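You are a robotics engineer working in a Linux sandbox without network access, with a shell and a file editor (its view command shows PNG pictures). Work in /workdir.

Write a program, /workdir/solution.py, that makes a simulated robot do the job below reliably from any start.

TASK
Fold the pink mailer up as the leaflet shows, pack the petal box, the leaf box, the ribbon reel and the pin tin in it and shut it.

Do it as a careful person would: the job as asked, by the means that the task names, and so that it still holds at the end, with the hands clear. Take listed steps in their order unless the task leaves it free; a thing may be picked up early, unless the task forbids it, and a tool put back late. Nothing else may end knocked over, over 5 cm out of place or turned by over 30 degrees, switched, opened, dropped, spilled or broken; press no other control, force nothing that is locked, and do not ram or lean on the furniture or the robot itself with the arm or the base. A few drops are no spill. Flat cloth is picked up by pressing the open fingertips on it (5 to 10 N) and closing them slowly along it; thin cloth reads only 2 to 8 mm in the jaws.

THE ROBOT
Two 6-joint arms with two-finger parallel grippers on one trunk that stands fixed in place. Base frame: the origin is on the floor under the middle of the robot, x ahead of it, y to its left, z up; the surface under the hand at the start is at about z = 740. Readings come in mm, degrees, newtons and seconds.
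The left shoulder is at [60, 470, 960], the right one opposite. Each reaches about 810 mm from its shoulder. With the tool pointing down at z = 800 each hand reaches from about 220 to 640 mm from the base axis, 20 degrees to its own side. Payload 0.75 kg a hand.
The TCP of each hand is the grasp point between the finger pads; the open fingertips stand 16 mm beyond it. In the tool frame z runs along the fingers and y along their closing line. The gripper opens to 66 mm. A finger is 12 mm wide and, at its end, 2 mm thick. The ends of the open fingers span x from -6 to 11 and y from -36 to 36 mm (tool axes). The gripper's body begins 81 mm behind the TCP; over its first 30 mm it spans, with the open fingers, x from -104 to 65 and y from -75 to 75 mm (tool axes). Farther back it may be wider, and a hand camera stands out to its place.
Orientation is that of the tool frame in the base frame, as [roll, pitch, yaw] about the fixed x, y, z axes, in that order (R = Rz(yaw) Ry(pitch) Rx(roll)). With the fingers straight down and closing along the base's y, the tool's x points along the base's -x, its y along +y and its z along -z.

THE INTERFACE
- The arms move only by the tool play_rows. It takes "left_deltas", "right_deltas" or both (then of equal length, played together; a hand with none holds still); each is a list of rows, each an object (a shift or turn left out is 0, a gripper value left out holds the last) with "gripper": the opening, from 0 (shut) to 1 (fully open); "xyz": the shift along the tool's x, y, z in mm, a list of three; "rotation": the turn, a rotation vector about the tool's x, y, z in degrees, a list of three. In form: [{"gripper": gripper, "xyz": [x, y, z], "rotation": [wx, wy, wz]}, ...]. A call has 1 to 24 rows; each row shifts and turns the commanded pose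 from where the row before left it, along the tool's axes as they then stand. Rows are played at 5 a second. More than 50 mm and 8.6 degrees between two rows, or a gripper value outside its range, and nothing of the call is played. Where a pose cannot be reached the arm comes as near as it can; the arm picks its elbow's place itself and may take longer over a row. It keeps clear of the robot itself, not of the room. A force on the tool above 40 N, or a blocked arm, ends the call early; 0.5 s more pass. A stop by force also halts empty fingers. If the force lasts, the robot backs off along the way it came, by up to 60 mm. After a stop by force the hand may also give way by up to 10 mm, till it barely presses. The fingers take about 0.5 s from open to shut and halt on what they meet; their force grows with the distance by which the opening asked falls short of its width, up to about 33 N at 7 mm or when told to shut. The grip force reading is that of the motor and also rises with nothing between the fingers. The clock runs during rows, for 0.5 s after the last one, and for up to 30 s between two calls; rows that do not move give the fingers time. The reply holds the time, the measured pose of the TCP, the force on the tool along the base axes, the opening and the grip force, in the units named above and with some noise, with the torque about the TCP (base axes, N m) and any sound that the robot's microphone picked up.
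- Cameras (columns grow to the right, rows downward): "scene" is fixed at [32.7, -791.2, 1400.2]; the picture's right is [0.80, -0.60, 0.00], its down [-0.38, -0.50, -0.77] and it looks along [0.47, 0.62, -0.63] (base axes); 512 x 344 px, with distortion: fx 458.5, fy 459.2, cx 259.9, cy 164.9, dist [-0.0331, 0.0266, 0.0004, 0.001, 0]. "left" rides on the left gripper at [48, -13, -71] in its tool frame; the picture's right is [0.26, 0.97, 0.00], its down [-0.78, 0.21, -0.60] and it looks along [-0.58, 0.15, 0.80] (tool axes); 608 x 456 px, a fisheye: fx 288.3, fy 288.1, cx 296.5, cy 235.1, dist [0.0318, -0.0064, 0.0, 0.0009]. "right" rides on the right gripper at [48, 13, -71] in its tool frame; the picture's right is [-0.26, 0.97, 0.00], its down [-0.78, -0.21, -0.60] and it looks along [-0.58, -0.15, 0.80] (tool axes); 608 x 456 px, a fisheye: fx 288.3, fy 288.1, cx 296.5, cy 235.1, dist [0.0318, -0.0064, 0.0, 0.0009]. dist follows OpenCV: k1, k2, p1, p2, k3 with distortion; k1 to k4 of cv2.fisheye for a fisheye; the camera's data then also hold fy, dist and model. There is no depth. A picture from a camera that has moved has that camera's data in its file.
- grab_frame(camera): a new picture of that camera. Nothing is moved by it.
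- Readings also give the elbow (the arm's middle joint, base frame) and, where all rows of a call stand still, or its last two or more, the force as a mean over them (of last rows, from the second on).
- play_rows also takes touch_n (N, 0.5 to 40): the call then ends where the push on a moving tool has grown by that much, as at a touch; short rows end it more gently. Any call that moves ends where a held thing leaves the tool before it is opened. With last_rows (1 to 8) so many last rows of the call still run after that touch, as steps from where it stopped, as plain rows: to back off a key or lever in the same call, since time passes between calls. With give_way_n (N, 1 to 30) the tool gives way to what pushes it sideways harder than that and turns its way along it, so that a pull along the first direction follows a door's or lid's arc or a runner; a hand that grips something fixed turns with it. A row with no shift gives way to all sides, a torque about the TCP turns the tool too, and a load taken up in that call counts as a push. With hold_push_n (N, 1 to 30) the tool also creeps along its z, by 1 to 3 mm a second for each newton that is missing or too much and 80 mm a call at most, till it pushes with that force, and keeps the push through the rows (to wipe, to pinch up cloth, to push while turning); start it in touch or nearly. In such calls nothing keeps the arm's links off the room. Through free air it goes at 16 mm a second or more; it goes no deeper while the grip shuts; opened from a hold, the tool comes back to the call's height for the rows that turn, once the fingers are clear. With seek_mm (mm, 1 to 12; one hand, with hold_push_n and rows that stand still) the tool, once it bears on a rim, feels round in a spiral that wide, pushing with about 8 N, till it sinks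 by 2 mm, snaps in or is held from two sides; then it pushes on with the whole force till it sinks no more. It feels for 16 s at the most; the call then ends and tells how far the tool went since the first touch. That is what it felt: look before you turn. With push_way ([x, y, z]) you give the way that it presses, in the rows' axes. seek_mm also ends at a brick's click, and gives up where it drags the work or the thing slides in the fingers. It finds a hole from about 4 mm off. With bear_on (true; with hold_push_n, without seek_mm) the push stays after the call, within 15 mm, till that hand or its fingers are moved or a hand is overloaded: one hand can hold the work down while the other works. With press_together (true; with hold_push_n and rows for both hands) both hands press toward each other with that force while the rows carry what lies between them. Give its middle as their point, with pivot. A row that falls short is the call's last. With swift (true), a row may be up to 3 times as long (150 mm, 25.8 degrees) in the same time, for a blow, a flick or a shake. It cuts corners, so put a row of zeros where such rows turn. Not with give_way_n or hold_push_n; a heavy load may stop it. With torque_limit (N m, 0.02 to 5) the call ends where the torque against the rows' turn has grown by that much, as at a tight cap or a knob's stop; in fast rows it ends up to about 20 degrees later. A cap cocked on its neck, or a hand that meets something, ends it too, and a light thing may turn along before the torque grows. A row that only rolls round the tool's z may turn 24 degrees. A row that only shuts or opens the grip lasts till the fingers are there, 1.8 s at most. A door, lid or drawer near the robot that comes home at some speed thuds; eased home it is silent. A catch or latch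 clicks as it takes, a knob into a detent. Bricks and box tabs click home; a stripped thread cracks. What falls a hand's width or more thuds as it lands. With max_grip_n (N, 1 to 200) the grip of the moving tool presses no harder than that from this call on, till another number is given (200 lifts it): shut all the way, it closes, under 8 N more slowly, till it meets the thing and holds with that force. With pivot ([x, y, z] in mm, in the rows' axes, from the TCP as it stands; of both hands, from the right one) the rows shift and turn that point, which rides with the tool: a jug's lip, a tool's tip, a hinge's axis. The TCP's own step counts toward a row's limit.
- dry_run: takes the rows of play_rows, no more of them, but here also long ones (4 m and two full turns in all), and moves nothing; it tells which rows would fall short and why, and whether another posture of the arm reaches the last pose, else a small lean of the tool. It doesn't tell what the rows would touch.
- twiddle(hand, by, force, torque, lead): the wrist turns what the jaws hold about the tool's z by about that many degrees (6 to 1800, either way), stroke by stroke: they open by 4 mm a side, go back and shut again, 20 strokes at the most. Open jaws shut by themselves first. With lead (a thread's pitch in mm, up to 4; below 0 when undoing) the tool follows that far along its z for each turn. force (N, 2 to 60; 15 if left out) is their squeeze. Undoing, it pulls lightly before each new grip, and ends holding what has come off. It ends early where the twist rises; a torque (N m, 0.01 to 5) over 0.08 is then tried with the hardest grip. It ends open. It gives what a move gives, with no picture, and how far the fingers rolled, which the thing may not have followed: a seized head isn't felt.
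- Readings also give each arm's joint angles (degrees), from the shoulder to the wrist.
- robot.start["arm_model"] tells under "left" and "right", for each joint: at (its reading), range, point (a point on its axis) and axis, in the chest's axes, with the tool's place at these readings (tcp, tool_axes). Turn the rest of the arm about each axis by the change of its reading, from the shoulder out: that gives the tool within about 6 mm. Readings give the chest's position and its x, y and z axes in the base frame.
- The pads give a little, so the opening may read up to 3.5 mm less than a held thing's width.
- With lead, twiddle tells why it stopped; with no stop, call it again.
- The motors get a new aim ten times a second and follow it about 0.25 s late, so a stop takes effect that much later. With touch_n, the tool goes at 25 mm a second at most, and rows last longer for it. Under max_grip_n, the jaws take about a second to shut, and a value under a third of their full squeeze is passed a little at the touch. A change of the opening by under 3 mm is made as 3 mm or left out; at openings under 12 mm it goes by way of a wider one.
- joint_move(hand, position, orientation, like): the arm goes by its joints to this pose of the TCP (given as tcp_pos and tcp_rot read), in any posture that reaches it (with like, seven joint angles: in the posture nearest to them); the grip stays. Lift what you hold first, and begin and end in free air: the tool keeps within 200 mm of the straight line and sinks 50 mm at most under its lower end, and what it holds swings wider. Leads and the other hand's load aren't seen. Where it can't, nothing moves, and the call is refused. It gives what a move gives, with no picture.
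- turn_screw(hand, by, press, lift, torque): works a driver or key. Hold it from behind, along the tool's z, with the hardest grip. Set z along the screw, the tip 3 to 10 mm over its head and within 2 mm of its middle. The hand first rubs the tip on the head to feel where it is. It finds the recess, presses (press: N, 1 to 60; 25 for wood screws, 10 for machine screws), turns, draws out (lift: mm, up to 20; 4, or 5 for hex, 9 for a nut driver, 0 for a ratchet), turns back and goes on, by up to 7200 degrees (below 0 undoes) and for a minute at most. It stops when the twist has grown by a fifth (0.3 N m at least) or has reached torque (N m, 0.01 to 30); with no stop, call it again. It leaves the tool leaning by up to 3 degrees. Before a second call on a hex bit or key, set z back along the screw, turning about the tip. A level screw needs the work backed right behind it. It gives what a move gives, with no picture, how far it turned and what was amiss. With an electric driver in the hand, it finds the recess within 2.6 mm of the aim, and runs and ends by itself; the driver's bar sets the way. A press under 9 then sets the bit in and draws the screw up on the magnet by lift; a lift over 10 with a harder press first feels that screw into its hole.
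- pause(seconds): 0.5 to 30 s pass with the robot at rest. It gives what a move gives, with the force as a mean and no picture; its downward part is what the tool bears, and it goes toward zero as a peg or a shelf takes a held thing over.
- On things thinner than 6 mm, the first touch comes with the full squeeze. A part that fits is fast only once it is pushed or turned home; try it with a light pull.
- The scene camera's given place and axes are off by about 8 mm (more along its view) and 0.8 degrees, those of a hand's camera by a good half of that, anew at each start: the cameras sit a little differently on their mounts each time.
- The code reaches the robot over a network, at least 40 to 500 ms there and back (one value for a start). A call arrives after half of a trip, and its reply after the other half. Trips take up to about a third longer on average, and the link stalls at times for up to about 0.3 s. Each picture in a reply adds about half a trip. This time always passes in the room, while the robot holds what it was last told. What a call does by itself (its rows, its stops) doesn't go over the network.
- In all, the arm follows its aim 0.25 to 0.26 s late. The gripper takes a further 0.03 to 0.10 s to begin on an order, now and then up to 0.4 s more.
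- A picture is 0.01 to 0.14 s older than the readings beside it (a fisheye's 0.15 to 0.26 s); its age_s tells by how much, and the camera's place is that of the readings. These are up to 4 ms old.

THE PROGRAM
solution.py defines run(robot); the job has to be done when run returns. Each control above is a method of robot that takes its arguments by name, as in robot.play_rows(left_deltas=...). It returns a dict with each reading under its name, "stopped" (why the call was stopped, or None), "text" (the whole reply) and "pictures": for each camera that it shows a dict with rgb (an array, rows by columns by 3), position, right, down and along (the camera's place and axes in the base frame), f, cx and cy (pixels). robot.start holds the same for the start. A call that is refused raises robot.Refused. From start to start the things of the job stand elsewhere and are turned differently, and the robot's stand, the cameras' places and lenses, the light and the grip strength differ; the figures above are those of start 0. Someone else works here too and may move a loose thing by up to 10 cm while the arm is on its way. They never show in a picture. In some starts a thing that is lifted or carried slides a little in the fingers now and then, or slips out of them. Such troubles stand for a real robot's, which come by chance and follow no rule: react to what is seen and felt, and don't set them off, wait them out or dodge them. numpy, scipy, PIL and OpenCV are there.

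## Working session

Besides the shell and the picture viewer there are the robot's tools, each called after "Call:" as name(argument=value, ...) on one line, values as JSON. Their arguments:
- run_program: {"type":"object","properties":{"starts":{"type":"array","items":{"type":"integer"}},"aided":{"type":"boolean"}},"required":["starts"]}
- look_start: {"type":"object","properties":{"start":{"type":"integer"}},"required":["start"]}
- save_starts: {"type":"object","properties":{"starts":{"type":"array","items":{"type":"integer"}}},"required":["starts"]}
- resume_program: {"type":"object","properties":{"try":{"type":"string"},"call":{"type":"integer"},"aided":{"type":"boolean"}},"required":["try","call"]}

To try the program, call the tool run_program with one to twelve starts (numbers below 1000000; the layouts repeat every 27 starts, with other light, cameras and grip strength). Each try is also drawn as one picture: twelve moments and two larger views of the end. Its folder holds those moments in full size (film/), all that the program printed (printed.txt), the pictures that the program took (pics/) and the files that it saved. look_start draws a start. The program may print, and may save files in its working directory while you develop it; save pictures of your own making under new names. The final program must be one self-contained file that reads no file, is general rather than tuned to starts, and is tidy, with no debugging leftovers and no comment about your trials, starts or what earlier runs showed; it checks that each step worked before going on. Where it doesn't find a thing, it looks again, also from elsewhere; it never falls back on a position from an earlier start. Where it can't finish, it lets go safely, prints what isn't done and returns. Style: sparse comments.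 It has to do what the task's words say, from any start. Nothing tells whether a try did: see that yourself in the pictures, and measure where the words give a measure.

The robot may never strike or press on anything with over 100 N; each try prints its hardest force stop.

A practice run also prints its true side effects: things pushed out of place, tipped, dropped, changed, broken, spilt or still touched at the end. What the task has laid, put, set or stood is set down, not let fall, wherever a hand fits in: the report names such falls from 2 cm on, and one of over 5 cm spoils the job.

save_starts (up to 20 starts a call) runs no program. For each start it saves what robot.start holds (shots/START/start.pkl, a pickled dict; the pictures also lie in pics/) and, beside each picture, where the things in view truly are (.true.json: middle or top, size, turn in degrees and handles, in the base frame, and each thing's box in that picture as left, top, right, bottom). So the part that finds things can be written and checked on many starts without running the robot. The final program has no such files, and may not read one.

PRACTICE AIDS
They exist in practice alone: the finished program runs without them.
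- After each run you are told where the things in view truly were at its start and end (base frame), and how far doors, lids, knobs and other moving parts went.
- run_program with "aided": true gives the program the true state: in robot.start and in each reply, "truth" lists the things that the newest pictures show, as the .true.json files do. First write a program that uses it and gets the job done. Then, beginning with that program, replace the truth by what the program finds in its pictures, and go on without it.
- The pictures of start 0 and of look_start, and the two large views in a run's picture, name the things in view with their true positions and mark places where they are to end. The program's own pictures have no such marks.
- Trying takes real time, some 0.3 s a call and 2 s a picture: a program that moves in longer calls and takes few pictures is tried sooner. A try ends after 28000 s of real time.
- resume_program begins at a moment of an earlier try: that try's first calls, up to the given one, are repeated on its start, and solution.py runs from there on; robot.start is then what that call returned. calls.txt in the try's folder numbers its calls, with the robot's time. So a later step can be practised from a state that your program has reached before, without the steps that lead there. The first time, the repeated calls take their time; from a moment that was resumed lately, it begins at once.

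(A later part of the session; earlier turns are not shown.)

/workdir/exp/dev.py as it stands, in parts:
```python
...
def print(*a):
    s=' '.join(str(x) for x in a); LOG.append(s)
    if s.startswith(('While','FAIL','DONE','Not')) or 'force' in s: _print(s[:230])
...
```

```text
truly, at the start (base frame, mm): pink mailer middle [364.0, 74.0, 741.0], turned -69.0 degrees; petal box middle [534.0, 311.0, 749.0], turned -70.0 degrees; pink mailer inside top [368.0, 76.0, 743.0], turned -69.0 degrees; leaf box middle [593.0, -108.0, 748.0], turned 71.0 degrees; ribbon reel middle [369.0, 388.0, 749.0], turned 148.0 degrees; pin tin middle [274.0, -136.0, 748.0], turned 51.0 degrees; pink mailer right front ear middle [328.0, -56.0, 741.0], turned to -0.0 degrees (shut 90.0, open 0.0); pink mailer right outer wall middle [405.0, -33.0, 741.0], turned to -0.0 degrees (shut 90.0, open 0.0); pink mailer right wall top middle [416.0, -61.0, 741.0], turned to 0.0 degrees (shut 90.0, open 0.0); pink mailer left lid wing middle [481.0, 222.0, 741.0], turned to 0.0 degrees (shut 90.0, open 0.0); pink mailer right inner wall middle [426.0, -88.0, 741.0], turned to 0.0 degrees (shut 90.0, open 0.0); pink mailer left back ear middle [400.0, 204.0, 741.0], turned to 0.0 degrees (shut 90.0, open 0.0); pink mailer front wall middle [289.0, 46.0, 741.0], turned to 0.0 degrees (shut 90.0, open 0.0); pink mailer right back ear middle [477.0, 1.0, 741.0], turned to 0.0 degrees (shut 90.0, open 0.0); pink mailer left inner wall middle [302.0, 237.0, 741.0], turned to 0.0 degrees (shut 90.0, open 0.0); pink mailer left wall top middle [312.0, 210.0, 741.0], turned to 0.0 degrees (shut 90.0, open 0.0)
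truly, at the end (base frame, mm): pink mailer inside top [355.0, 0.0, 743.0], turned -103.0 degrees; pink mailer left wall top middle [371.0, 84.0, 795.0], turned to 82.4 degrees (shut 90.0, open 0.0); pink mailer right wall top middle [331.0, -82.0, 795.0], turned to 80.9 degrees (shut 90.0, open 0.0); pink mailer left outer wall middle [371.0, 87.0, 768.0], turned to 89.5 degrees (shut 90.0, open 0.0); pink mailer right outer wall middle [330.0, -85.0, 768.0], turned to 89.5 degrees (shut 90.0, open 0.0); pink mailer left inner wall middle [370.0, 80.0, 769.0], turned to 96.8 degrees (shut 90.0, open 0.0); pink mailer right inner wall middle [332.0, -78.0, 770.0], turned to 98.2 degrees (shut 90.0, open 0.0); pink mailer right lid wing middle [334.0, -70.0, 773.0], turned to 103.3 degrees (shut 90.0, open 0.0); pink mailer front wall middle [297.0, 14.0, 768.0], turned to 89.2 degrees (shut 90.0, open 0.0); pink mailer tuck flap middle [300.0, 13.0, 767.0], turned to 88.0 degrees (shut 90.0, open 0.0); pink mailer lid middle [351.0, 1.0, 792.0], turned to 91.5 degrees (shut 90.0, open 0.0); pink mailer back wall middle [403.0, -12.0, 768.0], turned to 91.0 degrees (shut 90.0, open 0.0)
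truly, parts that move: pink mailer right front ear turns from 90 (shut) to 0 (open) degrees: -0 at the start, -44.5 to 172 on the way, 89.5 at the end; pink mailer right outer wall turns from 90 (shut) to 0 (open) degrees: -0 at the start, -0 to 90.9 on the way, 89.5 at the end; pink mailer right wall top turns from 90 (shut) to 0 (open) degrees: 0 at the start, 0 to 99 on the way, 80.9 at the end; pink mailer left lid wing turns from 90 (shut) to 0 (open) degrees: 0 at the start, -0.4 to 172 on the way, 101.8 at the end; pink mailer right inner wall turns from 90 (shut) to 0 (open) degrees: 0 at the start, 0 to 110.7 on the way, 98.2 at the end; pink mailer left back ear turns from 90 (shut) to 0 (open) degrees: 0 at the start, -21.1 to 171.9 on the way, 89.5 at the end; pink mailer front wall turns from 90 (shut) to 0 (open) degrees: 0 at the start, 0 to 150.7 on the way, 89.2 at the end; pink mailer right back ear turns from 90 (shut) to 0 (open) degrees: 0 at the start, -40.6 to 172 on the way, 89.5 at the end
DONE
repeats {'raise the back wall': 3} clicks 4

start 37: the program ran to its end; ended at 1132 s after 582 calls; force stops 0; side effects: none; picture: runs/062_start37/film.png
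truly, at the start (base frame, mm): pink mailer middle [356.0, -130.0, 741.0], turned -94.0 degrees; petal box middle [360.0, 234.0, 749.0], turned 36.0 degrees; pink mailer inside top [360.0, -130.0, 743.0], turned -94.0 degrees; leaf box middle [579.0, -346.0, 748.0], turned 112.0 degrees; ribbon reel middle [462.0, 271.0, 749.0], turned -68.0 degrees; pin tin middle [452.0, -354.0, 748.0], turned -4.0 degrees; pink mailer right back ear middle [428.0, -244.0, 741.0], turned to 0.0 degrees (shut 90.0, open 0.0); pink mailer right outer wall middle [348.0, -245.0, 741.0], turned to -0.0 degrees (shut 90.0, open 0.0); pink mailer right wall top middle [346.0, -274.0, 741.0], turned to 0.0 degrees (shut 90.0, open 0.0); pink mailer right inner wall middle [344.0, -304.0, 741.0], turned to 0.0 degrees (shut 90.0, open 0.0); pink mailer back wall middle [437.0, -136.0, 741.0], turned to -0.0 degrees (shut 90.0, open 0.0); pink mailer right front ear middle [269.0, -233.0, 741.0], turned to -0.0 degrees (shut 90.0, open 0.0); pink mailer right lid wing middle [511.0, -237.0, 741.0], turned to 0.0 degrees (shut 90.0, open 0.0); pink mailer front wall middle [276.0, -124.0, 741.0], turned to 0.0 degrees (shut 90.0, open 0.0); pink mailer lid middle [516.0, -141.0, 741.0], turned to -0.0 degrees (shut 90.0, open 0.0); pink mailer left front ear middle [284.0, -16.0, 741.0], turned to -0.0 degrees (shut 90.0, open 0.0)
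truly, at the end (base frame, mm): pink mailer inside top [353.0, -3.0, 743.0], turned -106.0 degrees; pink mailer right wall top middle [326.0, -84.0, 795.0], turned to 82.2 degrees (shut 90.0, open 0.0); pink mailer left wall top middle [372.0, 80.0, 795.0], turned to 83.6 degrees (shut 90.0, open 0.0); pink mailer right outer wall middle [325.0, -87.0, 768.0], turned to 89.5 degrees (shut 90.0, open 0.0); pink mailer right inner wall middle [327.0, -80.0, 769.0], turned to 96.9 degrees (shut 90.0, open 0.0); pink mailer left outer wall middle [373.0, 83.0, 768.0], turned to 89.5 degrees (shut 90.0, open 0.0); pink mailer right lid wing middle [330.0, -72.0, 773.0], turned to 103.2 degrees (shut 90.0, open 0.0); pink mailer left inner wall middle [371.0, 76.0, 769.0], turned to 95.5 degrees (shut 90.0, open 0.0); pink mailer left lid wing middle [369.0, 68.0, 773.0], turned to 101.6 degrees (shut 90.0, open 0.0); pink mailer front wall middle [296.0, 13.0, 768.0], turned to 89.2 degrees (shut 90.0, open 0.0); pink mailer lid middle [350.0, -2.0, 792.0], turned to 91.5 degrees (shut 90.0, open 0.0); pink mailer tuck flap middle [299.0, 12.0, 767.0], turned to 88.0 degrees (shut 90.0, open 0.0); pink mailer back wall middle [401.0, -16.0, 768.0], turned to 91.0 degrees (shut 90.0, open 0.0)
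truly, parts that move: pink mailer right back ear turns from 90 (shut) to 0 (open) degrees: 0 at the start, -21.1 to 171.7 on the way, 89.5 at the end; pink mailer right outer wall turns from 90 (shut) to 0 (open) degrees: -0 at the start, -0 to 90.9 on the way, 89.5 at the end; pink mailer right wall top turns from 90 (shut) to 0 (open) degrees: 0 at the start, 0 to 97.8 on the way, 82.2 at the end; pink mailer right inner wall turns from 90 (shut) to 0 (open) degrees: 0 at the start, 0 to 104.6 on the way, 96.9 at the end; pink mailer back wall turns from 90 (shut) to 0 (open) degrees: -0 at the start, -0 to 151.2 on the way, 91 at the end; pink mailer right front ear turns from 90 (shut) to 0 (open) degrees: -0 at the start, -44.7 to 172 on the way, 89.5 at the end; pink mailer right lid wing turns from 90 (shut) to 0 (open) degrees: 0 at the start, -0.4 to 172 on the way, 103.2 at the end; pink mailer front wall turns from 90 (shut) to 0 (open) degrees: 0 at the start, 0 to 150.7 on the way, 89.2 at the end
DONE
repeats {'turn the blank': 2} clicks 4

start 38: the program ran to its end; ended at 1260 s after 640 calls; force stops 0; side effects: none; picture: runs/062_start38/film.png
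truly, at the start (base frame, mm): pink mailer middle [250.0, 33.0, 741.0], turned -108.0 degrees; petal box middle [353.0, 422.0, 749.0], turned 105.0 degrees; pink mailer inside top [253.0, 32.0, 743.0], turned -108.0 degrees; leaf box middle [375.0, -253.0, 748.0], turned 103.0 degrees; ribbon reel middle [383.0, 248.0, 749.0], turned 76.0 degrees; pin tin middle [270.0, -223.0, 748.0], turned -157.0 degrees; pink mailer left inner wall middle [305.0, 198.0, 741.0], turned to 0.0 degrees (shut 90.0, open 0.0); pink mailer left wall top middle [296.0, 170.0, 741.0], turned to 0.0 degrees (shut 90.0, open 0.0); pink mailer right back ear middle [291.0, -95.0, 741.0], turned to 0.0 degrees (shut 90.0, open 0.0); pink mailer left outer wall middle [286.0, 142.0, 741.0], turned to -0.0 degrees (shut 90.0, open 0.0); pink mailer right outer wall middle [213.0, -76.0, 741.0], turned to -0.0 degrees (shut 90.0, open 0.0); pink mailer left back ear middle [360.0, 111.0, 741.0], turned to 0.0 degrees (shut 90.0, open 0.0); pink mailer right wall top middle [204.0, -105.0, 741.0], turned to 0.0 degrees (shut 90.0, open 0.0); pink mailer right inner wall middle [194.0, -132.0, 741.0], turned to 0.0 degrees (shut 90.0, open 0.0); pink mailer right lid wing middle [372.0, -110.0, 741.0], turned to 0.0 degrees (shut 90.0, open 0.0); pink mailer left front ear middle [209.0, 161.0, 741.0], turned to -0.0 degrees (shut 90.0, open 0.0)
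truly, at the end (base frame, mm): pink mailer middle [342.0, 4.0, 741.0], turned -106.0 degrees; pink mailer inside top [346.0, 3.0, 743.0], turned -106.0 degrees; pink mailer left wall top middle [366.0, 86.0, 795.0], turned to 80.8 degrees (shut 90.0, open 0.0); pink mailer right wall top middle [319.0, -77.0, 795.0], turned to 82.7 degrees (shut 90.0, open 0.0); pink mailer left outer wall middle [366.0, 90.0, 768.0], turned to 89.5 degrees (shut 90.0, open 0.0); pink mailer right outer wall middle [318.0, -81.0, 768.0], turned to 89.5 degrees (shut 90.0, open 0.0); pink mailer left inner wall middle [365.0, 83.0, 770.0], turned to 98.3 degrees (shut 90.0, open 0.0); pink mailer right inner wall middle [320.0, -74.0, 769.0], turned to 96.5 degrees (shut 90.0, open 0.0); pink mailer right lid wing middle [323.0, -65.0, 773.0], turned to 103.2 degrees (shut 90.0, open 0.0); pink mailer front wall middle [289.0, 20.0, 768.0], turned to 89.2 degrees (shut 90.0, open 0.0); pink mailer tuck flap middle [292.0, 19.0, 767.0], turned to 88.0 degrees (shut 90.0, open 0.0); pink mailer lid middle [343.0, 4.0, 792.0], turned to 91.5 degrees (shut 90.0, open 0.0); pink mailer back wall middle [394.0, -10.0, 768.0], turned to 91.0 degrees (shut 90.0, open 0.0)
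truly, parts that move: pink mailer left inner wall turns from 90 (shut) to 0 (open) degrees: 0 at the start, 0 to 111.2 on the way, 98.3 at the end; pink mailer left wall top turns from 90 (shut) to 0 (open) degrees: 0 at the start, 0 to 99 on the way, 80.8 at the end; pink mailer right back ear turns from 90 (shut) to 0 (open) degrees: 0 at the start, -21.1 to 172 on the way, 89.5 at the end; pink mailer left outer wall turns from 90 (shut) to 0 (open) degrees: -0 at the start, -0 to 90.9 on the way, 89.5 at the end; pink mailer right outer wall turns from 90 (shut) to 0 (open) degrees: -0 at the start, -0 to 90.9 on the way, 89.5 at the end; pink mailer left back ear turns from 90 (shut) to 0 (open) degrees: 0 at the start, -40.5 to 172 on the way, 89.5 at the end; pink mailer right wall top turns from 90 (shut) to 0 (open) degrees: 0 at the start, 0 to 98.2 on the way, 82.7 at the end; pink mailer right inner wall turns from 90 (shut) to 0 (open) degrees: 0 at the start, 0 to 101.3 on the way, 96.5 at the end
DONE
repeats {'turn the blank': 2, 'raise the front wall': 3} clicks 4

start 39: the program ran to its end; ended at 1205 s after 603 calls; force stops 0; side effects: none; picture: runs/062_start39/film.png
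truly, at the start (base frame, mm): pink mailer middle [265.0, 85.0, 741.0], turned -102.0 degrees; petal box middle [495.0, 305.0, 749.0], turned 70.0 degrees; pink mailer inside top [269.0, 84.0, 743.0], turned -102.0 degrees; leaf box middle [331.0, -184.0, 748.0], turned 59.0 degrees; ribbon reel middle [381.0, 308.0, 749.0], turned 57.0 degrees; pin tin middle [314.0, -318.0, 748.0], turned -149.0 degrees; pink mailer left back ear middle [366.0, 174.0, 741.0], turned to 0.0 degrees (shut 90.0, open 0.0); pink mailer left inner wall middle [302.0, 255.0, 741.0], turned to 0.0 degrees (shut 90.0, open 0.0); pink mailer left wall top middle [296.0, 226.0, 741.0], turned to 0.0 degrees (shut 90.0, open 0.0); pink mailer left outer wall middle [289.0, 197.0, 741.0], turned to -0.0 degrees (shut 90.0, open 0.0); pink mailer left lid wing middle [443.0, 144.0, 741.0], turned to 0.0 degrees (shut 90.0, open 0.0); pink mailer left front ear middle [210.0, 208.0, 741.0], turned to -0.0 degrees (shut 90.0, open 0.0); pink mailer back wall middle [344.0, 68.0, 741.0], turned to -0.0 degrees (shut 90.0, open 0.0); pink mailer right back ear middle [319.0, -38.0, 741.0], turned to 0.0 degrees (shut 90.0, open 0.0); pink mailer right lid wing middle [402.0, -44.0, 741.0], turned to 0.0 degrees (shut 90.0, open 0.0); pink mailer lid middle [422.0, 51.0, 741.0], turned to -0.0 degrees (shut 90.0, open 0.0)
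truly, at the end (base frame, mm): pink mailer inside top [352.0, -8.0, 743.0], turned -105.0 degrees; pink mailer right wall top middle [326.0, -90.0, 795.0], turned to 82.0 degrees (shut 90.0, open 0.0); pink mailer left wall top middle [371.0, 75.0, 795.0], turned to 81.1 degrees (shut 90.0, open 0.0); pink mailer right outer wall middle [326.0, -93.0, 768.0], turned to 89.5 degrees (shut 90.0, open 0.0); pink mailer left outer wall middle [371.0, 78.0, 768.0], turned to 89.5 degrees (shut 90.0, open 0.0); pink mailer right inner wall middle [327.0, -86.0, 769.0], turned to 97.1 degrees (shut 90.0, open 0.0); pink mailer left inner wall middle [370.0, 71.0, 770.0], turned to 98.0 degrees (shut 90.0, open 0.0); pink mailer right lid wing middle [330.0, -78.0, 773.0], turned to 103.3 degrees (shut 90.0, open 0.0); pink mailer front wall middle [296.0, 7.0, 768.0], turned to 89.2 degrees (shut 90.0, open 0.0); pink mailer lid middle [349.0, -8.0, 792.0], turned to 91.5 degrees (shut 90.0, open 0.0); pink mailer tuck flap middle [299.0, 6.0, 767.0], turned to 88.0 degrees (shut 90.0, open 0.0); pink mailer back wall middle [401.0, -21.0, 768.0], turned to 91.0 degrees (shut 90.0, open 0.0)
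truly, parts that move: pink mailer left back ear turns from 90 (shut) to 0 (open) degrees: 0 at the start, -40.7 to 172 on the way, 89.5 at the end; pink mailer left inner wall turns from 90 (shut) to 0 (open) degrees: 0 at the start, 0 to 107.5 on the way, 98 at the end; pink mailer left wall top turns from 90 (shut) to 0 (open) degrees: 0 at the start, 0 to 99 on the way, 81.1 at the end; pink mailer left outer wall turns from 90 (shut) to 0 (open) degrees: -0 at the start, -0 to 90.9 on the way, 89.5 at the end; pink mailer left lid wing turns from 90 (shut) to 0 (open) degrees: 0 at the start, -0.4 to 172 on the way, 101.7 at the end; pink mailer left front ear turns from 90 (shut) to 0 (open) degrees: -0 at the start, -50.9 to 172 on the way, 90 at the end; pink mailer back wall turns from 90 (shut) to 0 (open) degrees: -0 at the start, -0 to 151.3 on the way, 91 at the end; pink mailer right back ear turns from 90 (shut) to 0 (open) degrees: 0 at the start, -21.1 to 171.1 on the way, 89.5 at the end
DONE
repeats {'turn the blank': 2, 'raise the front wall': 3} clicks 4

start 46: the program ran to its end; ended at 1222 s after 593 calls; force stops 0; side effects: none; picture: runs/062_start46/film.png
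truly, at the start (base frame, mm): pink mailer middle [363.0, -73.0, 741.0], turned -99.0 degrees; petal box middle [522.0, 129.0, 749.0], turned -27.0 degrees; pink mailer inside top [367.0, -73.0, 743.0], turned -99.0 degrees; leaf box middle [300.0, -395.0, 748.0], turned 107.0 degrees; ribbon reel middle [355.0, 196.0, 749.0], turned -174.0 degrees; pin tin middle [520.0, -291.0, 748.0], turned -179.0 degrees; pink mailer left front ear middle [301.0, 47.0, 741.0], turned to -0.0 degrees (shut 90.0, open 0.0); pink mailer right inner wall middle [337.0, -245.0, 741.0], turned to 0.0 degrees (shut 90.0, open 0.0); pink mailer front wall middle [284.0, -61.0, 741.0], turned to 0.0 degrees (shut 90.0, open 0.0); pink mailer left outer wall middle [381.0, 41.0, 741.0], turned to -0.0 degrees (shut 90.0, open 0.0); pink mailer left wall top middle [385.0, 70.0, 741.0], turned to 0.0 degrees (shut 90.0, open 0.0); pink mailer right wall top middle [342.0, -216.0, 741.0], turned to 0.0 degrees (shut 90.0, open 0.0); pink mailer right back ear middle [426.0, -192.0, 741.0], turned to 0.0 degrees (shut 90.0, open 0.0); pink mailer left inner wall middle [389.0, 99.0, 741.0], turned to 0.0 degrees (shut 90.0, open 0.0); pink mailer right outer wall middle [346.0, -187.0, 741.0], turned to -0.0 degrees (shut 90.0, open 0.0); pink mailer right lid wing middle [509.0, -192.0, 741.0], turned to 0.0 degrees (shut 90.0, open 0.0)
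truly, at the end (base frame, mm): pink mailer inside top [352.0, 5.0, 743.0], turned -105.0 degrees; pink mailer right wall top middle [327.0, -76.0, 795.0], turned to 81.6 degrees (shut 90.0, open 0.0); pink mailer left wall top middle [370.0, 89.0, 795.0], turned to 82.4 degrees (shut 90.0, open 0.0); pink mailer right outer wall middle [326.0, -79.0, 768.0], turned to 89.5 degrees (shut 90.0, open 0.0); pink mailer left outer wall middle [370.0, 92.0, 768.0], turned to 89.5 degrees (shut 90.0, open 0.0); pink mailer right inner wall middle [328.0, -73.0, 769.0], turned to 97.6 degrees (shut 90.0, open 0.0); pink mailer left inner wall middle [369.0, 85.0, 769.0], turned to 96.8 degrees (shut 90.0, open 0.0); pink mailer left lid wing middle [367.0, 76.0, 773.0], turned to 102.9 degrees (shut 90.0, open 0.0); pink mailer right lid wing middle [330.0, -64.0, 773.0], turned to 103.3 degrees (shut 90.0, open 0.0); pink mailer front wall middle [295.0, 20.0, 768.0], turned to 89.2 degrees (shut 90.0, open 0.0); pink mailer tuck flap middle [298.0, 19.0, 767.0], turned to 88.0 degrees (shut 90.0, open 0.0); pink mailer lid middle [349.0, 6.0, 792.0], turned to 91.5 degrees (shut 90.0, open 0.0); pink mailer back wall middle [400.0, -7.0, 768.0], turned to 91.0 degrees (shut 90.0, open 0.0)
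truly, parts that move: pink mailer left front ear turns from 90 (shut) to 0 (open) degrees: -0 at the start, -49.1 to 172 on the way, 89.9 at the end; pink mailer right inner wall turns from 90 (shut) to 0 (open) degrees: 0 at the start, 0 to 110.8 on the way, 97.6 at the end; pink mailer front wall turns from 90 (shut) to 0 (open) degrees: 0 at the start, 0 to 151.9 on the way, 89.2 at the end; pink mailer left outer wall turns from 90 (shut) to 0 (open) degrees: -0 at the start, -0 to 90.9 on the way, 89.5 at the end; pink mailer left wall top turns from 90 (shut) to 0 (open) degrees: 0 at the start, 0 to 99 on the way, 82.4 at the end; pink mailer right wall top turns from 90 (shut) to 0 (open) degrees: 0 at the start, 0 to 95.4 on the way, 81.6 at the end; pink mailer right back ear turns from 90 (shut) to 0 (open) degrees: 0 at the start, -21.1 to 172 on the way, 89.5 at the end; pink mailer left inner wall turns from 90 (shut) to 0 (open) degrees: 0 at the start, 0 to 110.8 on the way, 96.8 at the end
DONE
repeats {'turn the blank': 2} clicks 4

start 53: the program ran to its end; ended at 1348 s after 661 calls; force stops 0; side effects: none; picture: runs/062_start53/film.png
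truly, at the start (base frame, mm): pink mailer middle [342.0, 70.0, 741.0], turned -76.0 degrees; petal box middle [435.0, 311.0, 749.0], turned -13.0 degrees; pink mailer inside top [346.0, 71.0, 743.0], turned -76.0 degrees; leaf box middle [441.0, -219.0, 748.0], turned 53.0 degrees; ribbon reel middle [389.0, 420.0, 749.0], turned -150.0 degrees; pin tin middle [303.0, -182.0, 748.0], turned 138.0 degrees; pink mailer right outer wall middle [370.0, -42.0, 741.0], turned to -0.0 degrees (shut 90.0, open 0.0); pink mailer right wall top middle [378.0, -70.0, 741.0], turned to 0.0 degrees (shut 90.0, open 0.0); pink mailer right front ear middle [292.0, -55.0, 741.0], turned to -0.0 degrees (shut 90.0, open 0.0); pink mailer right inner wall middle [385.0, -99.0, 741.0], turned to 0.0 degrees (shut 90.0, open 0.0); pink mailer right back ear middle [446.0, -16.0, 741.0], turned to 0.0 degrees (shut 90.0, open 0.0); pink mailer left lid wing middle [475.0, 203.0, 741.0], turned to 0.0 degrees (shut 90.0, open 0.0); pink mailer front wall middle [264.0, 50.0, 741.0], turned to 0.0 degrees (shut 90.0, open 0.0); pink mailer left back ear middle [393.0, 195.0, 741.0], turned to 0.0 degrees (shut 90.0, open 0.0); pink mailer back wall middle [421.0, 90.0, 741.0], turned to -0.0 degrees (shut 90.0, open 0.0); pink mailer left inner wall middle [299.0, 239.0, 741.0], turned to 0.0 degrees (shut 90.0, open 0.0)
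truly, at the end (base frame, mm): pink mailer inside top [336.0, 17.0, 743.0], turned -105.0 degrees; pink mailer left wall top middle [354.0, 101.0, 795.0], turned to 82.4 degrees (shut 90.0, open 0.0); pink mailer left outer wall middle [355.0, 104.0, 768.0], turned to 89.5 degrees (shut 90.0, open 0.0); pink mailer left inner wall middle [353.0, 97.0, 769.0], turned to 96.8 degrees (shut 90.0, open 0.0); pink mailer right wall top middle [311.0, -64.0, 795.0], turned to 82.0 degrees (shut 90.0, open 0.0); pink mailer right outer wall middle [310.0, -67.0, 768.0], turned to 89.5 degrees (shut 90.0, open 0.0); pink mailer right inner wall middle [312.0, -60.0, 769.0], turned to 97.1 degrees (shut 90.0, open 0.0); pink mailer right lid wing middle [314.0, -52.0, 773.0], turned to 103.3 degrees (shut 90.0, open 0.0); pink mailer lid middle [333.0, 18.0, 792.0], turned to 91.5 degrees (shut 90.0, open 0.0); pink mailer front wall middle [279.0, 32.0, 768.0], turned to 89.2 degrees (shut 90.0, open 0.0); pink mailer tuck flap middle [283.0, 31.0, 767.0], turned to 88.0 degrees (shut 90.0, open 0.0); pink mailer back wall middle [385.0, 4.0, 768.0], turned to 91.0 degrees (shut 90.0, open 0.0); leaflet middle [711.0, 216.0, 873.0], turned -78.0 degrees
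truly, parts that move: pink mailer right outer wall turns from 90 (shut) to 0 (open) degrees: -0 at the start, -0 to 90.9 on the way, 89.5 at the end; pink mailer right wall top turns from 90 (shut) to 0 (open) degrees: 0 at the start, 0 to 99 on the way, 82 at the end; pink mailer right front ear turns from 90 (shut) to 0 (open) degrees: -0 at the start, -45.7 to 172 on the way, 89.5 at the end; pink mailer right inner wall turns from 90 (shut) to 0 (open) degrees: 0 at the start, 0 to 109 on the way, 97.1 at the end; pink mailer right back ear turns from 90 (shut) to 0 (open) degrees: 0 at the start, -40.4 to 172 on the way, 89.5 at the end; pink mailer left lid wing turns from 90 (shut) to 0 (open) degrees: 0 at the start, -0.5 to 172 on the way, 101.7 at the end; pink mailer front wall turns from 90 (shut) to 0 (open) degrees: 0 at the start, -0.1 to 151 on the way, 89.2 at the end; pink mailer left back ear turns from 90 (shut) to 0 (open) degrees: 0 at the start, -21 to 171.1 on the way, 89.5 at the end
DONE
repeats {'turn the blank': 2, 'raise the front wall': 3, 'fold the right wing': 2, 'fold the left wing': 2, 'fold the flap': 2} clicks 4
```

```bash
cd /workdir; cat src/d_calib.py src/i_start.py; cat runs/062_start34/log.txt | cut -c1-200; ls runs/062_start34/pics | grep png | tr '\n' ' '
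```

```text
# ---------------------------------------------------------------- finding the blank, calibrating the arms

def top_view(camera, image, xs, ys, z=TABLE):
    X, Y = np.meshgrid(xs, ys, indexing='ij')
    uv = camera.project(np.stack([X, Y, np.full_like(X, z)], -1)).astype(np.float32)
    return cv2.remap(image, uv[..., 0], uv[..., 1], cv2.INTER_LINEAR)


def match_blank(cameras, yaws, middle, reach, cell=5.0):
    """The place and turn at which the flat blank best covers pink and leaves the table green."""
    half = int(300 / cell)
    xs, ys = (c + cell * np.arange(-half - int(reach / cell), half + int(reach / cell) + 1) for c in middle[:2])
    seen = sum(top_view(c, evidence(c, card=1, green=-1), xs, ys) for c in cameras)
    best = (-np.inf,)
    for yaw in yaws:
        shape = np.zeros((2 * half + 1, 2 * half + 1), np.uint8)
        for panel in PANELS.values():
            corners = np.array(panel[3]) @ rot_z(yaw)[:2, :2].T / cell + half
            cv2.fillPoly(shape, [np.round(corners[:, ::-1] * 16).astype(np.int32)], 1, shift=4)
        shape = 2.0 * shape - cv2.dilate(shape, np.ones((9, 9)))
        _, score, _, (j, i) = cv2.minMaxLoc(cv2.matchTemplate(seen, shape.astype(np.float32), cv2.TM_CCORR))
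        best = max(best, (score * cell ** 2, xs[i + half], ys[j + half], float(yaw)))
    return best[0], vec(*best[1:])


def align_camera(camera, blank):
    """Finds the flat blank's edges in one picture by moving the camera freely until they fit."""
    _, seen = match_blank([camera], blank[2] + np.arange(-18, 19, 2), blank, 60, 4.0)
    turn = rot_z(blank[2] - seen[2])
    p = turn @ (camera.p - vec(*seen[:2], 0)) + vec(*blank[:2], 0)
    R, x = turn @ camera.R, np.zeros(6)
    camera.p, camera.R = p, R
    points, tangents, normals = flat_edges(blank)
    for reach in (30, 20, 12, 8, 5, 3):
        found, n, ok = find_edges(camera, points, tangents, normals, reach)

        def residuals(x):
            camera.p, camera.R = p + x[:3], rot(x[3:]) @ R
            return ((camera.project(points[ok]) - found[ok]) * n[ok]).sum(1)

        if ok.sum() < 50:
            return False
        x, r, _ = solve(residuals, x, np.zeros(6), vec(15, 15, 15, 4, 4, 4), reach / 6)
    good = np.abs(r) < 1
    keep = np.flatnonzero(ok)[good]
    camera.matches = keep, found[keep], n[keep]
    return good.mean() > 0.8 and good.sum() > 60


def finger_edges(width):
    """Points, tangents and inward points along the open fingers' outlines, in the tool's frame."""
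    lines = (((-1.5, 0, 16.1), (-23.0, 5.9, -44.1), np.linspace(0.03, 1, 14)),
             ((8.3, 2.3, 16.1), (16.5, 19.4, -24.1), np.linspace(0.05, 1, 14)),
             ((-1.5, 0, 16.1), (8.3, 0, 16.1), np.linspace(0.2, 0.8, 5)))
    rows = []
    for mirror in (vec(1, 1, 1), vec(1, -1, 1)):
        for a, b, shares in lines:
            a, b, inside = ((vec(*v) + EY * width / 2) * mirror for v in (a, b, (4, 3, -4)))
            t = unit(b - a)
            rows += [(p, t, inside + t * ((p - inside) @ t)) for p in a + (b - a) * shares[:, None]]
    return np.array(rows).transpose(1, 0, 2)


def fit_mount(arm, cameras):
    """Where the hand's camera really sits, from how it sees the hand's own fingers."""
    (p, R), x = arm.mount, np.zeros(6)
    points, tangents, inside = finger_edges(arm.width)
    camera, i = cameras[0], np.arange(len(points))
    for other in cameras:
        prepare(other)
    light = np.mean([other.light for other in cameras], 0)

    def seen(x, points):
        camera.p, camera.R = p + x[:3], rot(x[3:]) @ R
        return camera.project(points)

    for reach in (50, 40, 25, 15, 8, 4, 3):
        uv = seen(x, points)
        t = seen(x, points + tangents) - uv
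        n = np.stack([t[:, 1], -t[:, 0]], 1) / np.linalg.norm(t, axis=1)[:, None]
        n *= np.sign(((uv - seen(x, inside)) * n).sum(1))[:, None]
        s = np.arange(-reach - 3, reach + 3.01, 0.5)
        v = map_coordinates(light, (uv[:, None] + n[:, None] * s[None, :, None]).transpose(2, 0, 1)[::-1], order=1, mode='nearest')
        rise = gaussian_filter1d(v, 1.5, axis=1, order=1)
        k = (rise / (np.roll(v, 5, 1) + 30) * np.exp(-0.5 * (s / reach) ** 2))[:, 6:-6].argmax(1) + 6
        k += np.stack([rise[i, k + j] for j in range(-2, 3)], 1).argmax(1) - 2
        before, peak, after = rise[i, k - 1], rise[i, k], rise[i, k + 1]
        found = uv + n * (s[k] + 0.5 * np.clip((before - after) / (2 * (before - 2 * peak + after) - 1e-9), -1, 1))[:, None]
        x, r, _ = solve(lambda x: ((seen(x, points) - found) * n).sum(1)[peak > 5] / 2, x, np.zeros(6),
                        vec(4, 4, 5, 0.3, 0.3, 0.3), reach / 10)
    arm.mount = p + x[:3], rot(x[3:]) @ R


def fit_arms(arms, cameras, blank, mounts):
    """Joint offsets, camera mounts and the blank's place from the edges found in all pictures."""
    def residuals(x):
        for arm, mount, own in zip(arms, mounts, (x[3:15], x[15:])):
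            arm.offset = own[:6].copy()
            arm.mount = mount[0] + own[6:9], rot(own[9:]) @ mount[1]
        points, out = flat_edges(x[:3])[0], []
        for camera in cameras:
            camera.arm.place_camera(camera, camera.q)
            keep, found, n = camera.matches
            out.append(((camera.project(points[keep]) - found) * n).sum(1) / 6)
        return np.concatenate(out)

    prior = np.r_[blank, np.zeros(24)]
    spread = np.r_[30, 30, 5, [1, 1, 1, 3, 3, 6, 0.3, 0.3, 0.3, 0.25, 0.25, 0.25] * 2]
    x = prior
    for scale in (3, 0.6, 0.2):
        x, r, _ = solve(residuals, x, prior, spread, scale, 6)
    parts = np.split(np.abs(r) * 6, np.cumsum([len(camera.matches[0]) for camera in cameras])[:-1])
    return x[:3], [float(np.median(part)) for part in parts]


# ---------------------------------------------------------------- getting to know the bench

# For the left hand: the fingertips' place, the way they point and the side of the camera.
CALIBRATION_VIEWS = (
    ((380, 30, 880), (0.2, -0.3, -1), (-1, 0, 0)), ((330, 0, 850), (0.2, -0.3, -1), (-1, 1, 0)),
    ((320, 20, 815), (0, -0.7, -1), (0, 1, 0)), ((300, 50, 830), (0, 0, -1), (1, 1, 0)),
    ((290, 50, 830), (-0.25, 0, -1), (-1, 0, 0)), ((330, 120, 810), (0, 0.1, -1), (-1, -0.6, 0)),
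    ((370, 80, 830), (0.6, 0, -1), (-1, 0, 0)))
SURVEY_VIEWS = (((480, 220, 930), (0.45, 0, -1), (-1, 0, 0)), ((460, 370, 950), (0.25, 0, -1), (-1, 0, 0)),
                ((310, 370, 950), (-0.2, 0, -1), (-1, 0, 0)))


def tour(bench, arm, views, shift=0.0):
    flip, cameras = vec(1, arm.side, 1), []
    for p, z, x in views:
        q = arm.joints_for(p * flip + shift * EY, frame(z * flip, x=x * flip))
        if q is not None:
            bench.body.play({arm: arm.swing(q, 200, OPEN)}, rest=1, free=True)
            cameras.append(bench.body.picture(arm.hand))
    return cameras


def calibrate(bench):
    """Measures the flat blank, and by it the errors of both arms and their cameras. Gives all pictures taken."""
    body, mounts = bench.body, [arm.mount for arm in bench.arms]
    for arm in bench.arms:
        body.jump(arm, arm.joints_for(vec(300, 380 * arm.side, 980), DOWN))
    _, blank = match_blank([body.picture('scene')], range(-180, 180, 4), (350, 0), 200)
    for _ in range(3):
        close, far = [], []
        for arm, mount in zip(bench.arms, mounts):
            arm.mount, arm.offset = mount, np.zeros(6)
            close += tour(bench, arm, CALIBRATION_VIEWS, blank[1] / 2)
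            far += tour(bench, arm, SURVEY_VIEWS)
            fit_mount(arm, [camera for camera in close if camera.arm is arm])
        for camera in close:
            camera.arm.place_camera(camera, camera.q)
        _, blank = match_blank(close[::2], range(-180, 180, 4), (350, 0), 200)
        used, seats = [camera for camera in close if align_camera(camera, blank)], [arm.mount for arm in bench.arms]
        while all(sum(camera.arm is arm for camera in used) >= 5 for arm in bench.arms):
            place, misses = fit_arms(bench.arms, used, blank, seats)
            if max(misses) < 1.5:
                bench.mailer = Mailer(*place)
                for camera in close + far:
                    camera.arm.place_camera(camera, camera.q)
                return close + far
            del used[int(np.argmax(misses))]
    raise Failed('the flat mailer was not found')


def sight(bench, thing, cameras, reach=np.inf):
    """Looks for a thing in these pictures, within reach of where it was last seen. A new place needs a clearer view."""
    inside = (np.abs(bench.mailer.local(np.dstack([GRID, GRID[..., 0]]))[..., :2]) < (80, 50)).all(-1)
    allowed = inside if thing.base else (cv2.erode(bench.table.open, disc(2)) > 0) & ~inside
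    for other in bench.things:
        if other.place is not None:
            away = np.linalg.norm(GRID - other.place[:2], axis=-1)
            allowed &= away < reach if other is thing else (away > 32) | (thing.base + other.base > 0)
    found = [(sure + 0.25 * (thing.place is not None and norm((place - thing.place)[:2]) < 22), place)
             for camera in cameras for place, sure in thing.find(camera, bench.mailer, allowed)]
    sure, place = max(found, key=lambda f: f[0], default=(0, None))
    if sure > 0.72:
        thing.place = place
    return sure > 0.72


def search(bench, thing):
    """Looks for a thing all over the table."""
    for arm in sorted(bench.arms, key=lambda arm: 0 if thing.place is None else -arm.side * thing.place[1]):
        bench.park(bench.other(arm))
        flip = vec(1, arm.side, 1)
        for p, z, x in SURVEY_VIEWS + (((330, 200, 950), (0, 0, -1), (-1, 0, 0)), ((400, 330, 900), (0, -0.3, -1), (0, 1, 0))):
            q = arm.joints_for(p * flip, frame(z * flip, x=x * flip))
            if q is not None and bench.room(arm, q, OPEN, bench.obstacles(arm)).min() > 0:
                bench.swing(arm, q, OPEN)
                if sight(bench, thing, [bench.body.picture(arm.hand)]):
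                    return
    raise Failed(f'the {thing.name} was not found')


def survey(bench):
    cameras = calibrate(bench)
    bench.table = Table(cameras, bench.mailer)
    for thing in bench.things:
        if not sight(bench, thing, cameras):
            search(bench, thing)
FAIL Failed('the flat mailer was not found') run:2477 survey:1465 calibrate:1431
[129] 257s real 206s cpu 4 
000_left.png 000_right.png 000_scene.png 003_scene.png 005_left.png 008_left.png 010_left.png 013_left.png 017_left.png 019_left.png 022_left.png 025_left.png 027_left.png 030_left.png 032_right.png 035_right.png 037_right.png 040_right.png 044_right.png 046_right.png 049_right.png 052_right.png 054_right.png 057_right.png 060_left.png 062_left.png 065_left.png 067_left.png 071_left.png 073_left.png 076_left.png 078_left.png 081_left.png 083_left.png 086_right.png 088_right.png 091_right.png 093_right.png 097_right.png 099_right.png 102_right.png 104_right.png 106_right.png 109_right.png 111_left.png 114_left.png 116_left.png 118_left.png 122_left.png 124_left.png 126_left.png 129_left.png 131_left.png 133_left.png 135_right.png 138_right.png 140_right.png 143_right.png 146_right.png 148_right.png 151_right.png 153_right.png 155_right.png 157_right.png 
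```

```bash
cd /workdir; grep -n "fold the right wing" runs/062_start53/log.txt | head -1; awk '/fold the right wing/{f=1} f' runs/062_start53/log.txt | sed 's/Lfe=90 Lbe=90 Lo=90 Lt=[0-9]* Li=[0-9]*//; s/Rfe=90 Rbe=90 Ro=90 Rt=[0-9]* Ri=[0-9]*//' | cut -c1-170; grep -h "check " runs/062*/log.txt
```

```text
70:[509] 1041s fold the right wing
[509] 1041s fold the right wing
   [520] 1068s take_over_lid r [0.64] M 363,6 -91 F=90 B=90 L=8 T=5  
   [530] 1093s pinch_wing r [0.72] M 358,12 -94 F=90 B=90 L=8 T=5   Rw=31
[530] 1093s fold the right wing
   [544] 1128s take_over_lid l [0.65] M 358,9 -95 F=90 B=91 L=10 T=5   Rw=172
[544] 1128s fold the left wing
   [555] 1151s pinch_wing l [0.62] M 344,15 -91 F=90 B=90 L=9 T=6  Lw=5  Rw=172
[555] 1151s fold the left wing
   [571] 1186s fold_far_wing l [0.65] M 346,9 -95 F=90 B=91 L=23 T=6  Lw=102  Rw=172
[571] 1186s fold the flap
   [582] 1210s fold_flap l [0.62] M 337,13 -91 F=90 B=91 L=23 T=24  Lw=101  Rw=172
[582] 1210s fold the flap
   [592] 1232s fold_flap l [0.78] M 347,13 -98 F=90 B=91 L=24 T=58  Lw=101  Rw=172
[592] 1232s tuck in the flap
   [601] 1248s tuck r [0.66] M 346,18 -100 F=90 B=91 L=6 T=58  Lw=101  Rw=102
   [609] 1263s tuck l [0.7] M 346,16 -100 F=90 B=91 L=6 T=59  Lw=101  Rw=103
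   [657] 1340s check_lid l [0.73] M 334,18 -105 F=90 B=91 L=86 T=85  Lw=101  Rw=103
DONE
[661] 1348s real 1754s cpu 17 
```

```bash
cd /workdir; cat mont.py; python3 - <<'E'
import cv2,numpy as np
fs='003_scene 005_left 008_left 010_left 013_left 017_left 019_left 022_left 032_right 035_right 037_right 040_right 044_right 046_right 049_right 052_right'.split()
ims=[cv2.resize(cv2.imread(f'/workdir/runs/062_start34/pics/{f}.png'),(360,270),interpolation=cv2.INTER_AREA) for f in fs]
cv2.imwrite('/workdir/v/a.png',np.vstack([np.hstack(ims[i:i+4]) for i in range(0,16,4)]))
E
head -12 runs/062_start34/calls.txt | cut -c1-200; cat runs/062_start34/pics/005_left.json | head -c 900
```

```text
import sys, cv2, numpy as np
def mont(files, cols, scale, out, label=True):
    ims=[cv2.imread(f) if isinstance(f,str) else f for f in files]
    h=max(i.shape[0] for i in ims); w=max(i.shape[1] for i in ims)
    H,W=int(h*scale),int(w*scale)
    rows=(len(ims)+cols-1)//cols
    M=np.zeros((rows*H,cols*W,3),np.uint8)
    for k,i in enumerate(ims):
        r=cv2.resize(i,(int(i.shape[1]*scale),int(i.shape[0]*scale)),interpolation=cv2.INTER_CUBIC if scale>1 else cv2.INTER_AREA)
        if label and isinstance(files[k],str): cv2.putText(r,files[k][-28:],(3,12),0,0.4,(0,255,255),1)
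        M[(k//cols)*H:(k//cols)*H+r.shape[0],(k%cols)*W:(k%cols)*W+r.shape[1]]=r
    cv2.imwrite(out,M)
if __name__=='__main__':
    mont(sys.argv[4:],int(sys.argv[2]),float(sys.argv[3]),sys.argv[1])
1 2.2 s joint_move
2 4.0 s joint_move
3 4.5 s grab_frame
4 8.9 s play_rows
5 9.3 s grab_frame
6 12.7 s play_rows
7 13.2 s grab_frame
8 17.1 s play_rows
9 17.7 s grab_frame
10 21.5 s play_rows
11 22.0 s grab_frame
12 28.1 s play_rows
{"position": [319.6, 13.0, 955.0], "right": [-0.2522, 0.9131, -0.3205], "down": [0.6535, 0.4049, 0.6395], "along": [0.7136, -0.0481, -0.6988], "f": 288.3, "cx": 296.5, "cy": 235.1, "fy": 288.1, "dist": [0.0318, -0.0064, 0.0, 0.0009], "model": "fisheye", "age_s": 0.222}
```

View /workdir/v/a.png

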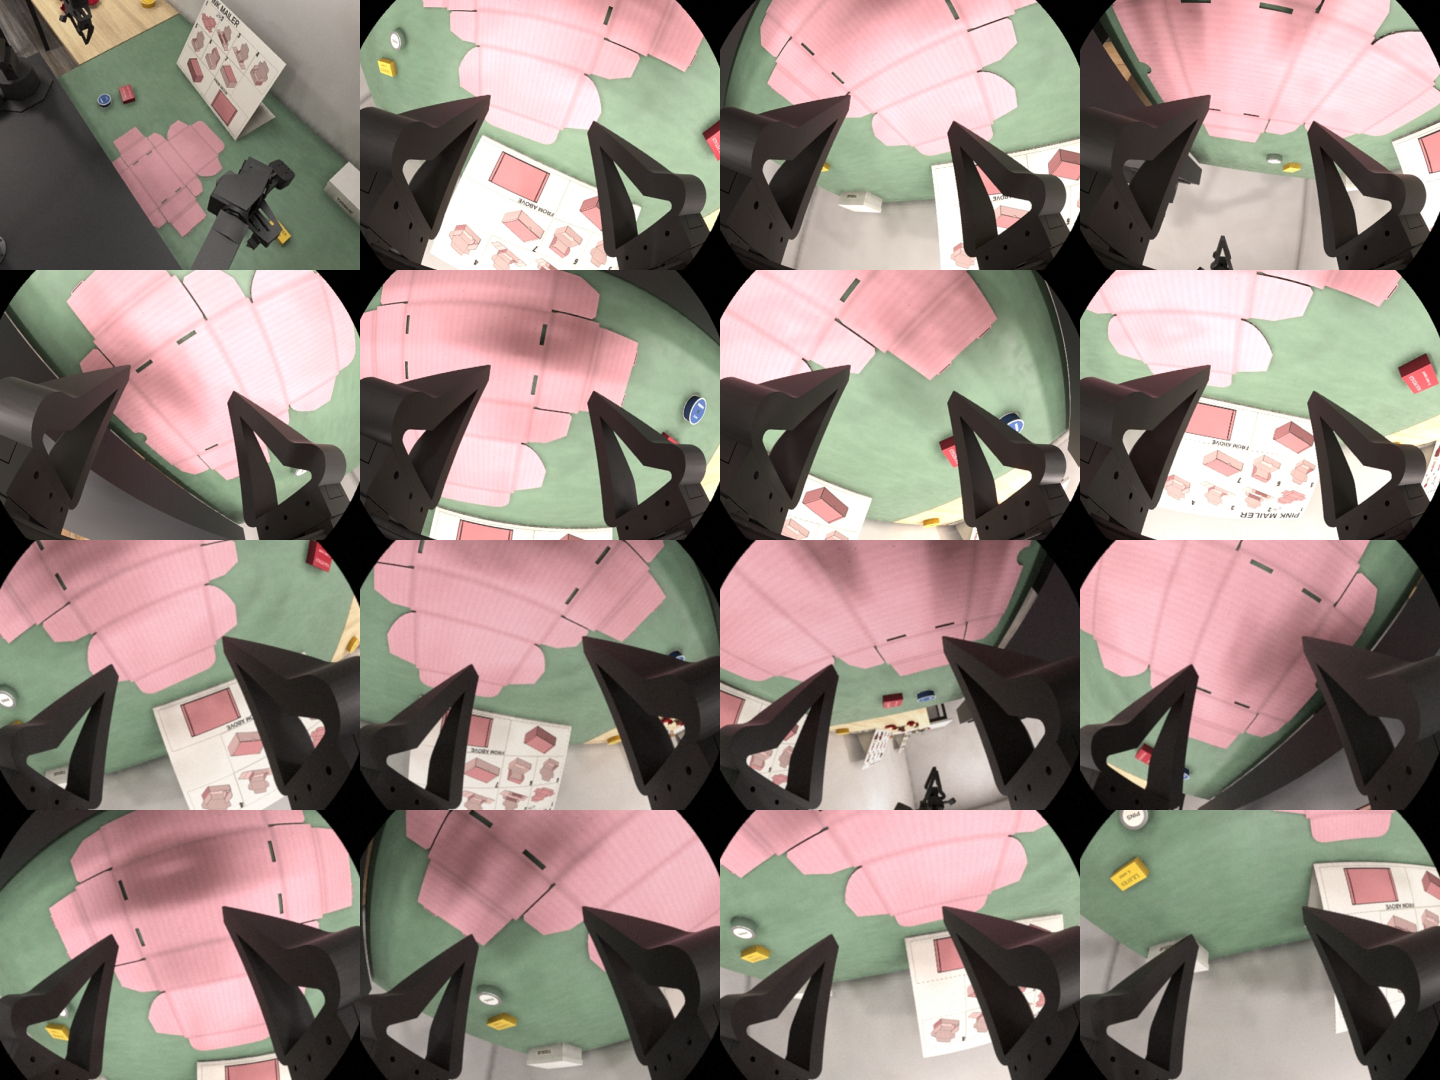

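```bash
cd /workdir; ls shots | tr '\n' ' '; python3 - <<'E'
import cv2,numpy as np
im=cv2.imread('/workdir/runs/062_start34/pics/022_left.png')[...,::-1]
print(); print(im[20:200:20,250]); print(im[60,60:520:40]); print(im[250,330],im[400,300])
im=cv2.imread('/workdir/runs/062_start34/pics/013_left.png')[...,::-1]
print(im[120,80:600:40])
E
```

```text
0 1 10 101 102 103 104 105 106 107 108 109 11 110 111 112 113 114 115 116 117 118 119 12 120 13 14 15 16 17 18 19 2 20 21 22 23 24 25 26 3 4 5 6 7 8 9 
[[254 237 241]
 [254 236 241]
 [255 239 245]
 [255 229 235]
 [254 244 250]
 [252 245 249]
 [254 239 245]
 [253 236 241]
 [255 244 248]]
[[254 229 235]
 [255 235 241]
 [254 231 238]
 [255 244 252]
 [255 246 252]
 [255 243 249]
 [255 239 245]
 [255 245 248]
 [254 244 249]
 [183 207 174]
 [169 191 159]
 [199 186 170]]
[255 255 255] [255 255 249]
[[ 98 113  92]
 [111 130 104]
 [212 150 152]
 [235 165 168]
 [255 191 194]
 [254 202 206]
 [255 240 246]
 [254 232 237]
 [253 233 239]
 [255 239 245]
 [255 235 241]
 [254 234 240]
 [255 225 229]]
```

Call:
save_starts(starts=[34,200,201,202,203,204,205,206,207,208,209,210,211,212,213,214,215,216,217,218])

```text
shots/34: start.pkl, pics/000_scene.true.json, pics/000_right.true.json, pics/000_left.true.json
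shots/200: start.pkl, pics/000_scene.true.json, pics/000_right.true.json, pics/000_left.true.json
shots/201: start.pkl, pics/000_scene.true.json, pics/000_right.true.json, pics/000_left.true.json
shots/202: start.pkl, pics/000_scene.true.json, pics/000_right.true.json, pics/000_left.true.json
shots/203: start.pkl, pics/000_scene.true.json, pics/000_right.true.json, pics/000_left.true.json
shots/204: start.pkl, pics/000_scene.true.json, pics/000_right.true.json, pics/000_left.true.json
shots/205: start.pkl, pics/000_scene.true.json, pics/000_right.true.json, pics/000_left.true.json
shots/206: start.pkl, pics/000_scene.true.json, pics/000_right.true.json, pics/000_left.true.json
shots/207: start.pkl, pics/000_scene.true.json, pics/000_right.true.json, pics/000_left.true.json
shots/208: start.pkl, pics/000_scene.true.json, pics/000_right.true.json, pics/000_left.true.json
shots/209: start.pkl, pics/000_scene.true.json, pics/000_right.true.json, pics/000_left.true.json
shots/210: start.pkl, pics/000_scene.true.json, pics/000_right.true.json, pics/000_left.true.json
shots/211: start.pkl, pics/000_scene.true.json, pics/000_right.true.json, pics/000_left.true.json
shots/212: start.pkl, pics/000_scene.true.json, pics/000_right.true.json, pics/000_left.true.json
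shots/213: start.pkl, pics/000_scene.true.json, pics/000_right.true.json, pics/000_left.true.json
shots/214: start.pkl, pics/000_scene.true.json, pics/000_right.true.json, pics/000_left.true.json
shots/215: start.pkl, pics/000_scene.true.json, pics/000_right.true.json, pics/000_left.true.json
shots/216: start.pkl, pics/000_scene.true.json, pics/000_right.true.json, pics/000_left.true.json
shots/217: start.pkl, pics/000_scene.true.json, pics/000_right.true.json, pics/000_left.true.json
shots/218: start.pkl, pics/000_scene.true.json, pics/000_right.true.json, pics/000_left.true.json
```

Call:
save_starts(starts=[219,220,221,222,223,224,225,226,227,228,229,230,231,232,233,234,235,236,237,238])

```text
shots/219: start.pkl, pics/000_scene.true.json, pics/000_right.true.json, pics/000_left.true.json
shots/220: start.pkl, pics/000_scene.true.json, pics/000_right.true.json, pics/000_left.true.json
shots/221: start.pkl, pics/000_scene.true.json, pics/000_right.true.json, pics/000_left.true.json
shots/222: start.pkl, pics/000_scene.true.json, pics/000_right.true.json, pics/000_left.true.json
shots/223: start.pkl, pics/000_scene.true.json, pics/000_right.true.json, pics/000_left.true.json
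shots/224: start.pkl, pics/000_scene.true.json, pics/000_right.true.json, pics/000_left.true.json
shots/225: start.pkl, pics/000_scene.true.json, pics/000_right.true.json, pics/000_left.true.json
shots/226: start.pkl, pics/000_scene.true.json, pics/000_right.true.json, pics/000_left.true.json
shots/227: start.pkl, pics/000_scene.true.json, pics/000_right.true.json, pics/000_left.true.json
shots/228: start.pkl, pics/000_scene.true.json, pics/000_right.true.json, pics/000_left.true.json
shots/229: start.pkl, pics/000_scene.true.json, pics/000_right.true.json, pics/000_left.true.json
shots/230: start.pkl, pics/000_scene.true.json, pics/000_right.true.json, pics/000_left.true.json
shots/231: start.pkl, pics/000_scene.true.json, pics/000_right.true.json, pics/000_left.true.json
shots/232: start.pkl, pics/000_scene.true.json, pics/000_right.true.json, pics/000_left.true.json
shots/233: start.pkl, pics/000_scene.true.json, pics/000_right.true.json, pics/000_left.true.json
shots/234: start.pkl, pics/000_scene.true.json, pics/000_right.true.json, pics/000_left.true.json
shots/235: start.pkl, pics/000_scene.true.json, pics/000_right.true.json, pics/000_left.true.json
shots/236: start.pkl, pics/000_scene.true.json, pics/000_right.true.json, pics/000_left.true.json
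shots/237: start.pkl, pics/000_scene.true.json, pics/000_right.true.json, pics/000_left.true.json
shots/238: start.pkl, pics/000_scene.true.json, pics/000_right.true.json, pics/000_left.true.json
```

Call:
save_starts(starts=[239,240,241,242,243,244,245,246,247,248,249,250,251,252,253,254,255,256,257,258])

```text
shots/239: start.pkl, pics/000_scene.true.json, pics/000_right.true.json, pics/000_left.true.json
shots/240: start.pkl, pics/000_scene.true.json, pics/000_right.true.json, pics/000_left.true.json
shots/241: start.pkl, pics/000_scene.true.json, pics/000_right.true.json, pics/000_left.true.json
shots/242: start.pkl, pics/000_scene.true.json, pics/000_right.true.json, pics/000_left.true.json
shots/243: start.pkl, pics/000_scene.true.json, pics/000_right.true.json, pics/000_left.true.json
shots/244: start.pkl, pics/000_scene.true.json, pics/000_right.true.json, pics/000_left.true.json
shots/245: start.pkl, pics/000_scene.true.json, pics/000_right.true.json, pics/000_left.true.json
shots/246: start.pkl, pics/000_scene.true.json, pics/000_right.true.json, pics/000_left.true.json
shots/247: start.pkl, pics/000_scene.true.json, pics/000_right.true.json, pics/000_left.true.json
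shots/248: start.pkl, pics/000_scene.true.json, pics/000_right.true.json, pics/000_left.true.json
shots/249: start.pkl, pics/000_scene.true.json, pics/000_right.true.json, pics/000_left.true.json
shots/250: start.pkl, pics/000_scene.true.json, pics/000_right.true.json, pics/000_left.true.json
shots/251: start.pkl, pics/000_scene.true.json, pics/000_right.true.json, pics/000_left.true.json
shots/252: start.pkl, pics/000_scene.true.json, pics/000_right.true.json, pics/000_left.true.json
shots/253: start.pkl, pics/000_scene.true.json, pics/000_right.true.json, pics/000_left.true.json
shots/254: start.pkl, pics/000_scene.true.json, pics/000_right.true.json, pics/000_left.true.json
shots/255: start.pkl, pics/000_scene.true.json, pics/000_right.true.json, pics/000_left.true.json
shots/256: start.pkl, pics/000_scene.true.json, pics/000_right.true.json, pics/000_left.true.json
shots/257: start.pkl, pics/000_scene.true.json, pics/000_right.true.json, pics/000_left.true.json
shots/258: start.pkl, pics/000_scene.true.json, pics/000_right.true.json, pics/000_left.true.json
```

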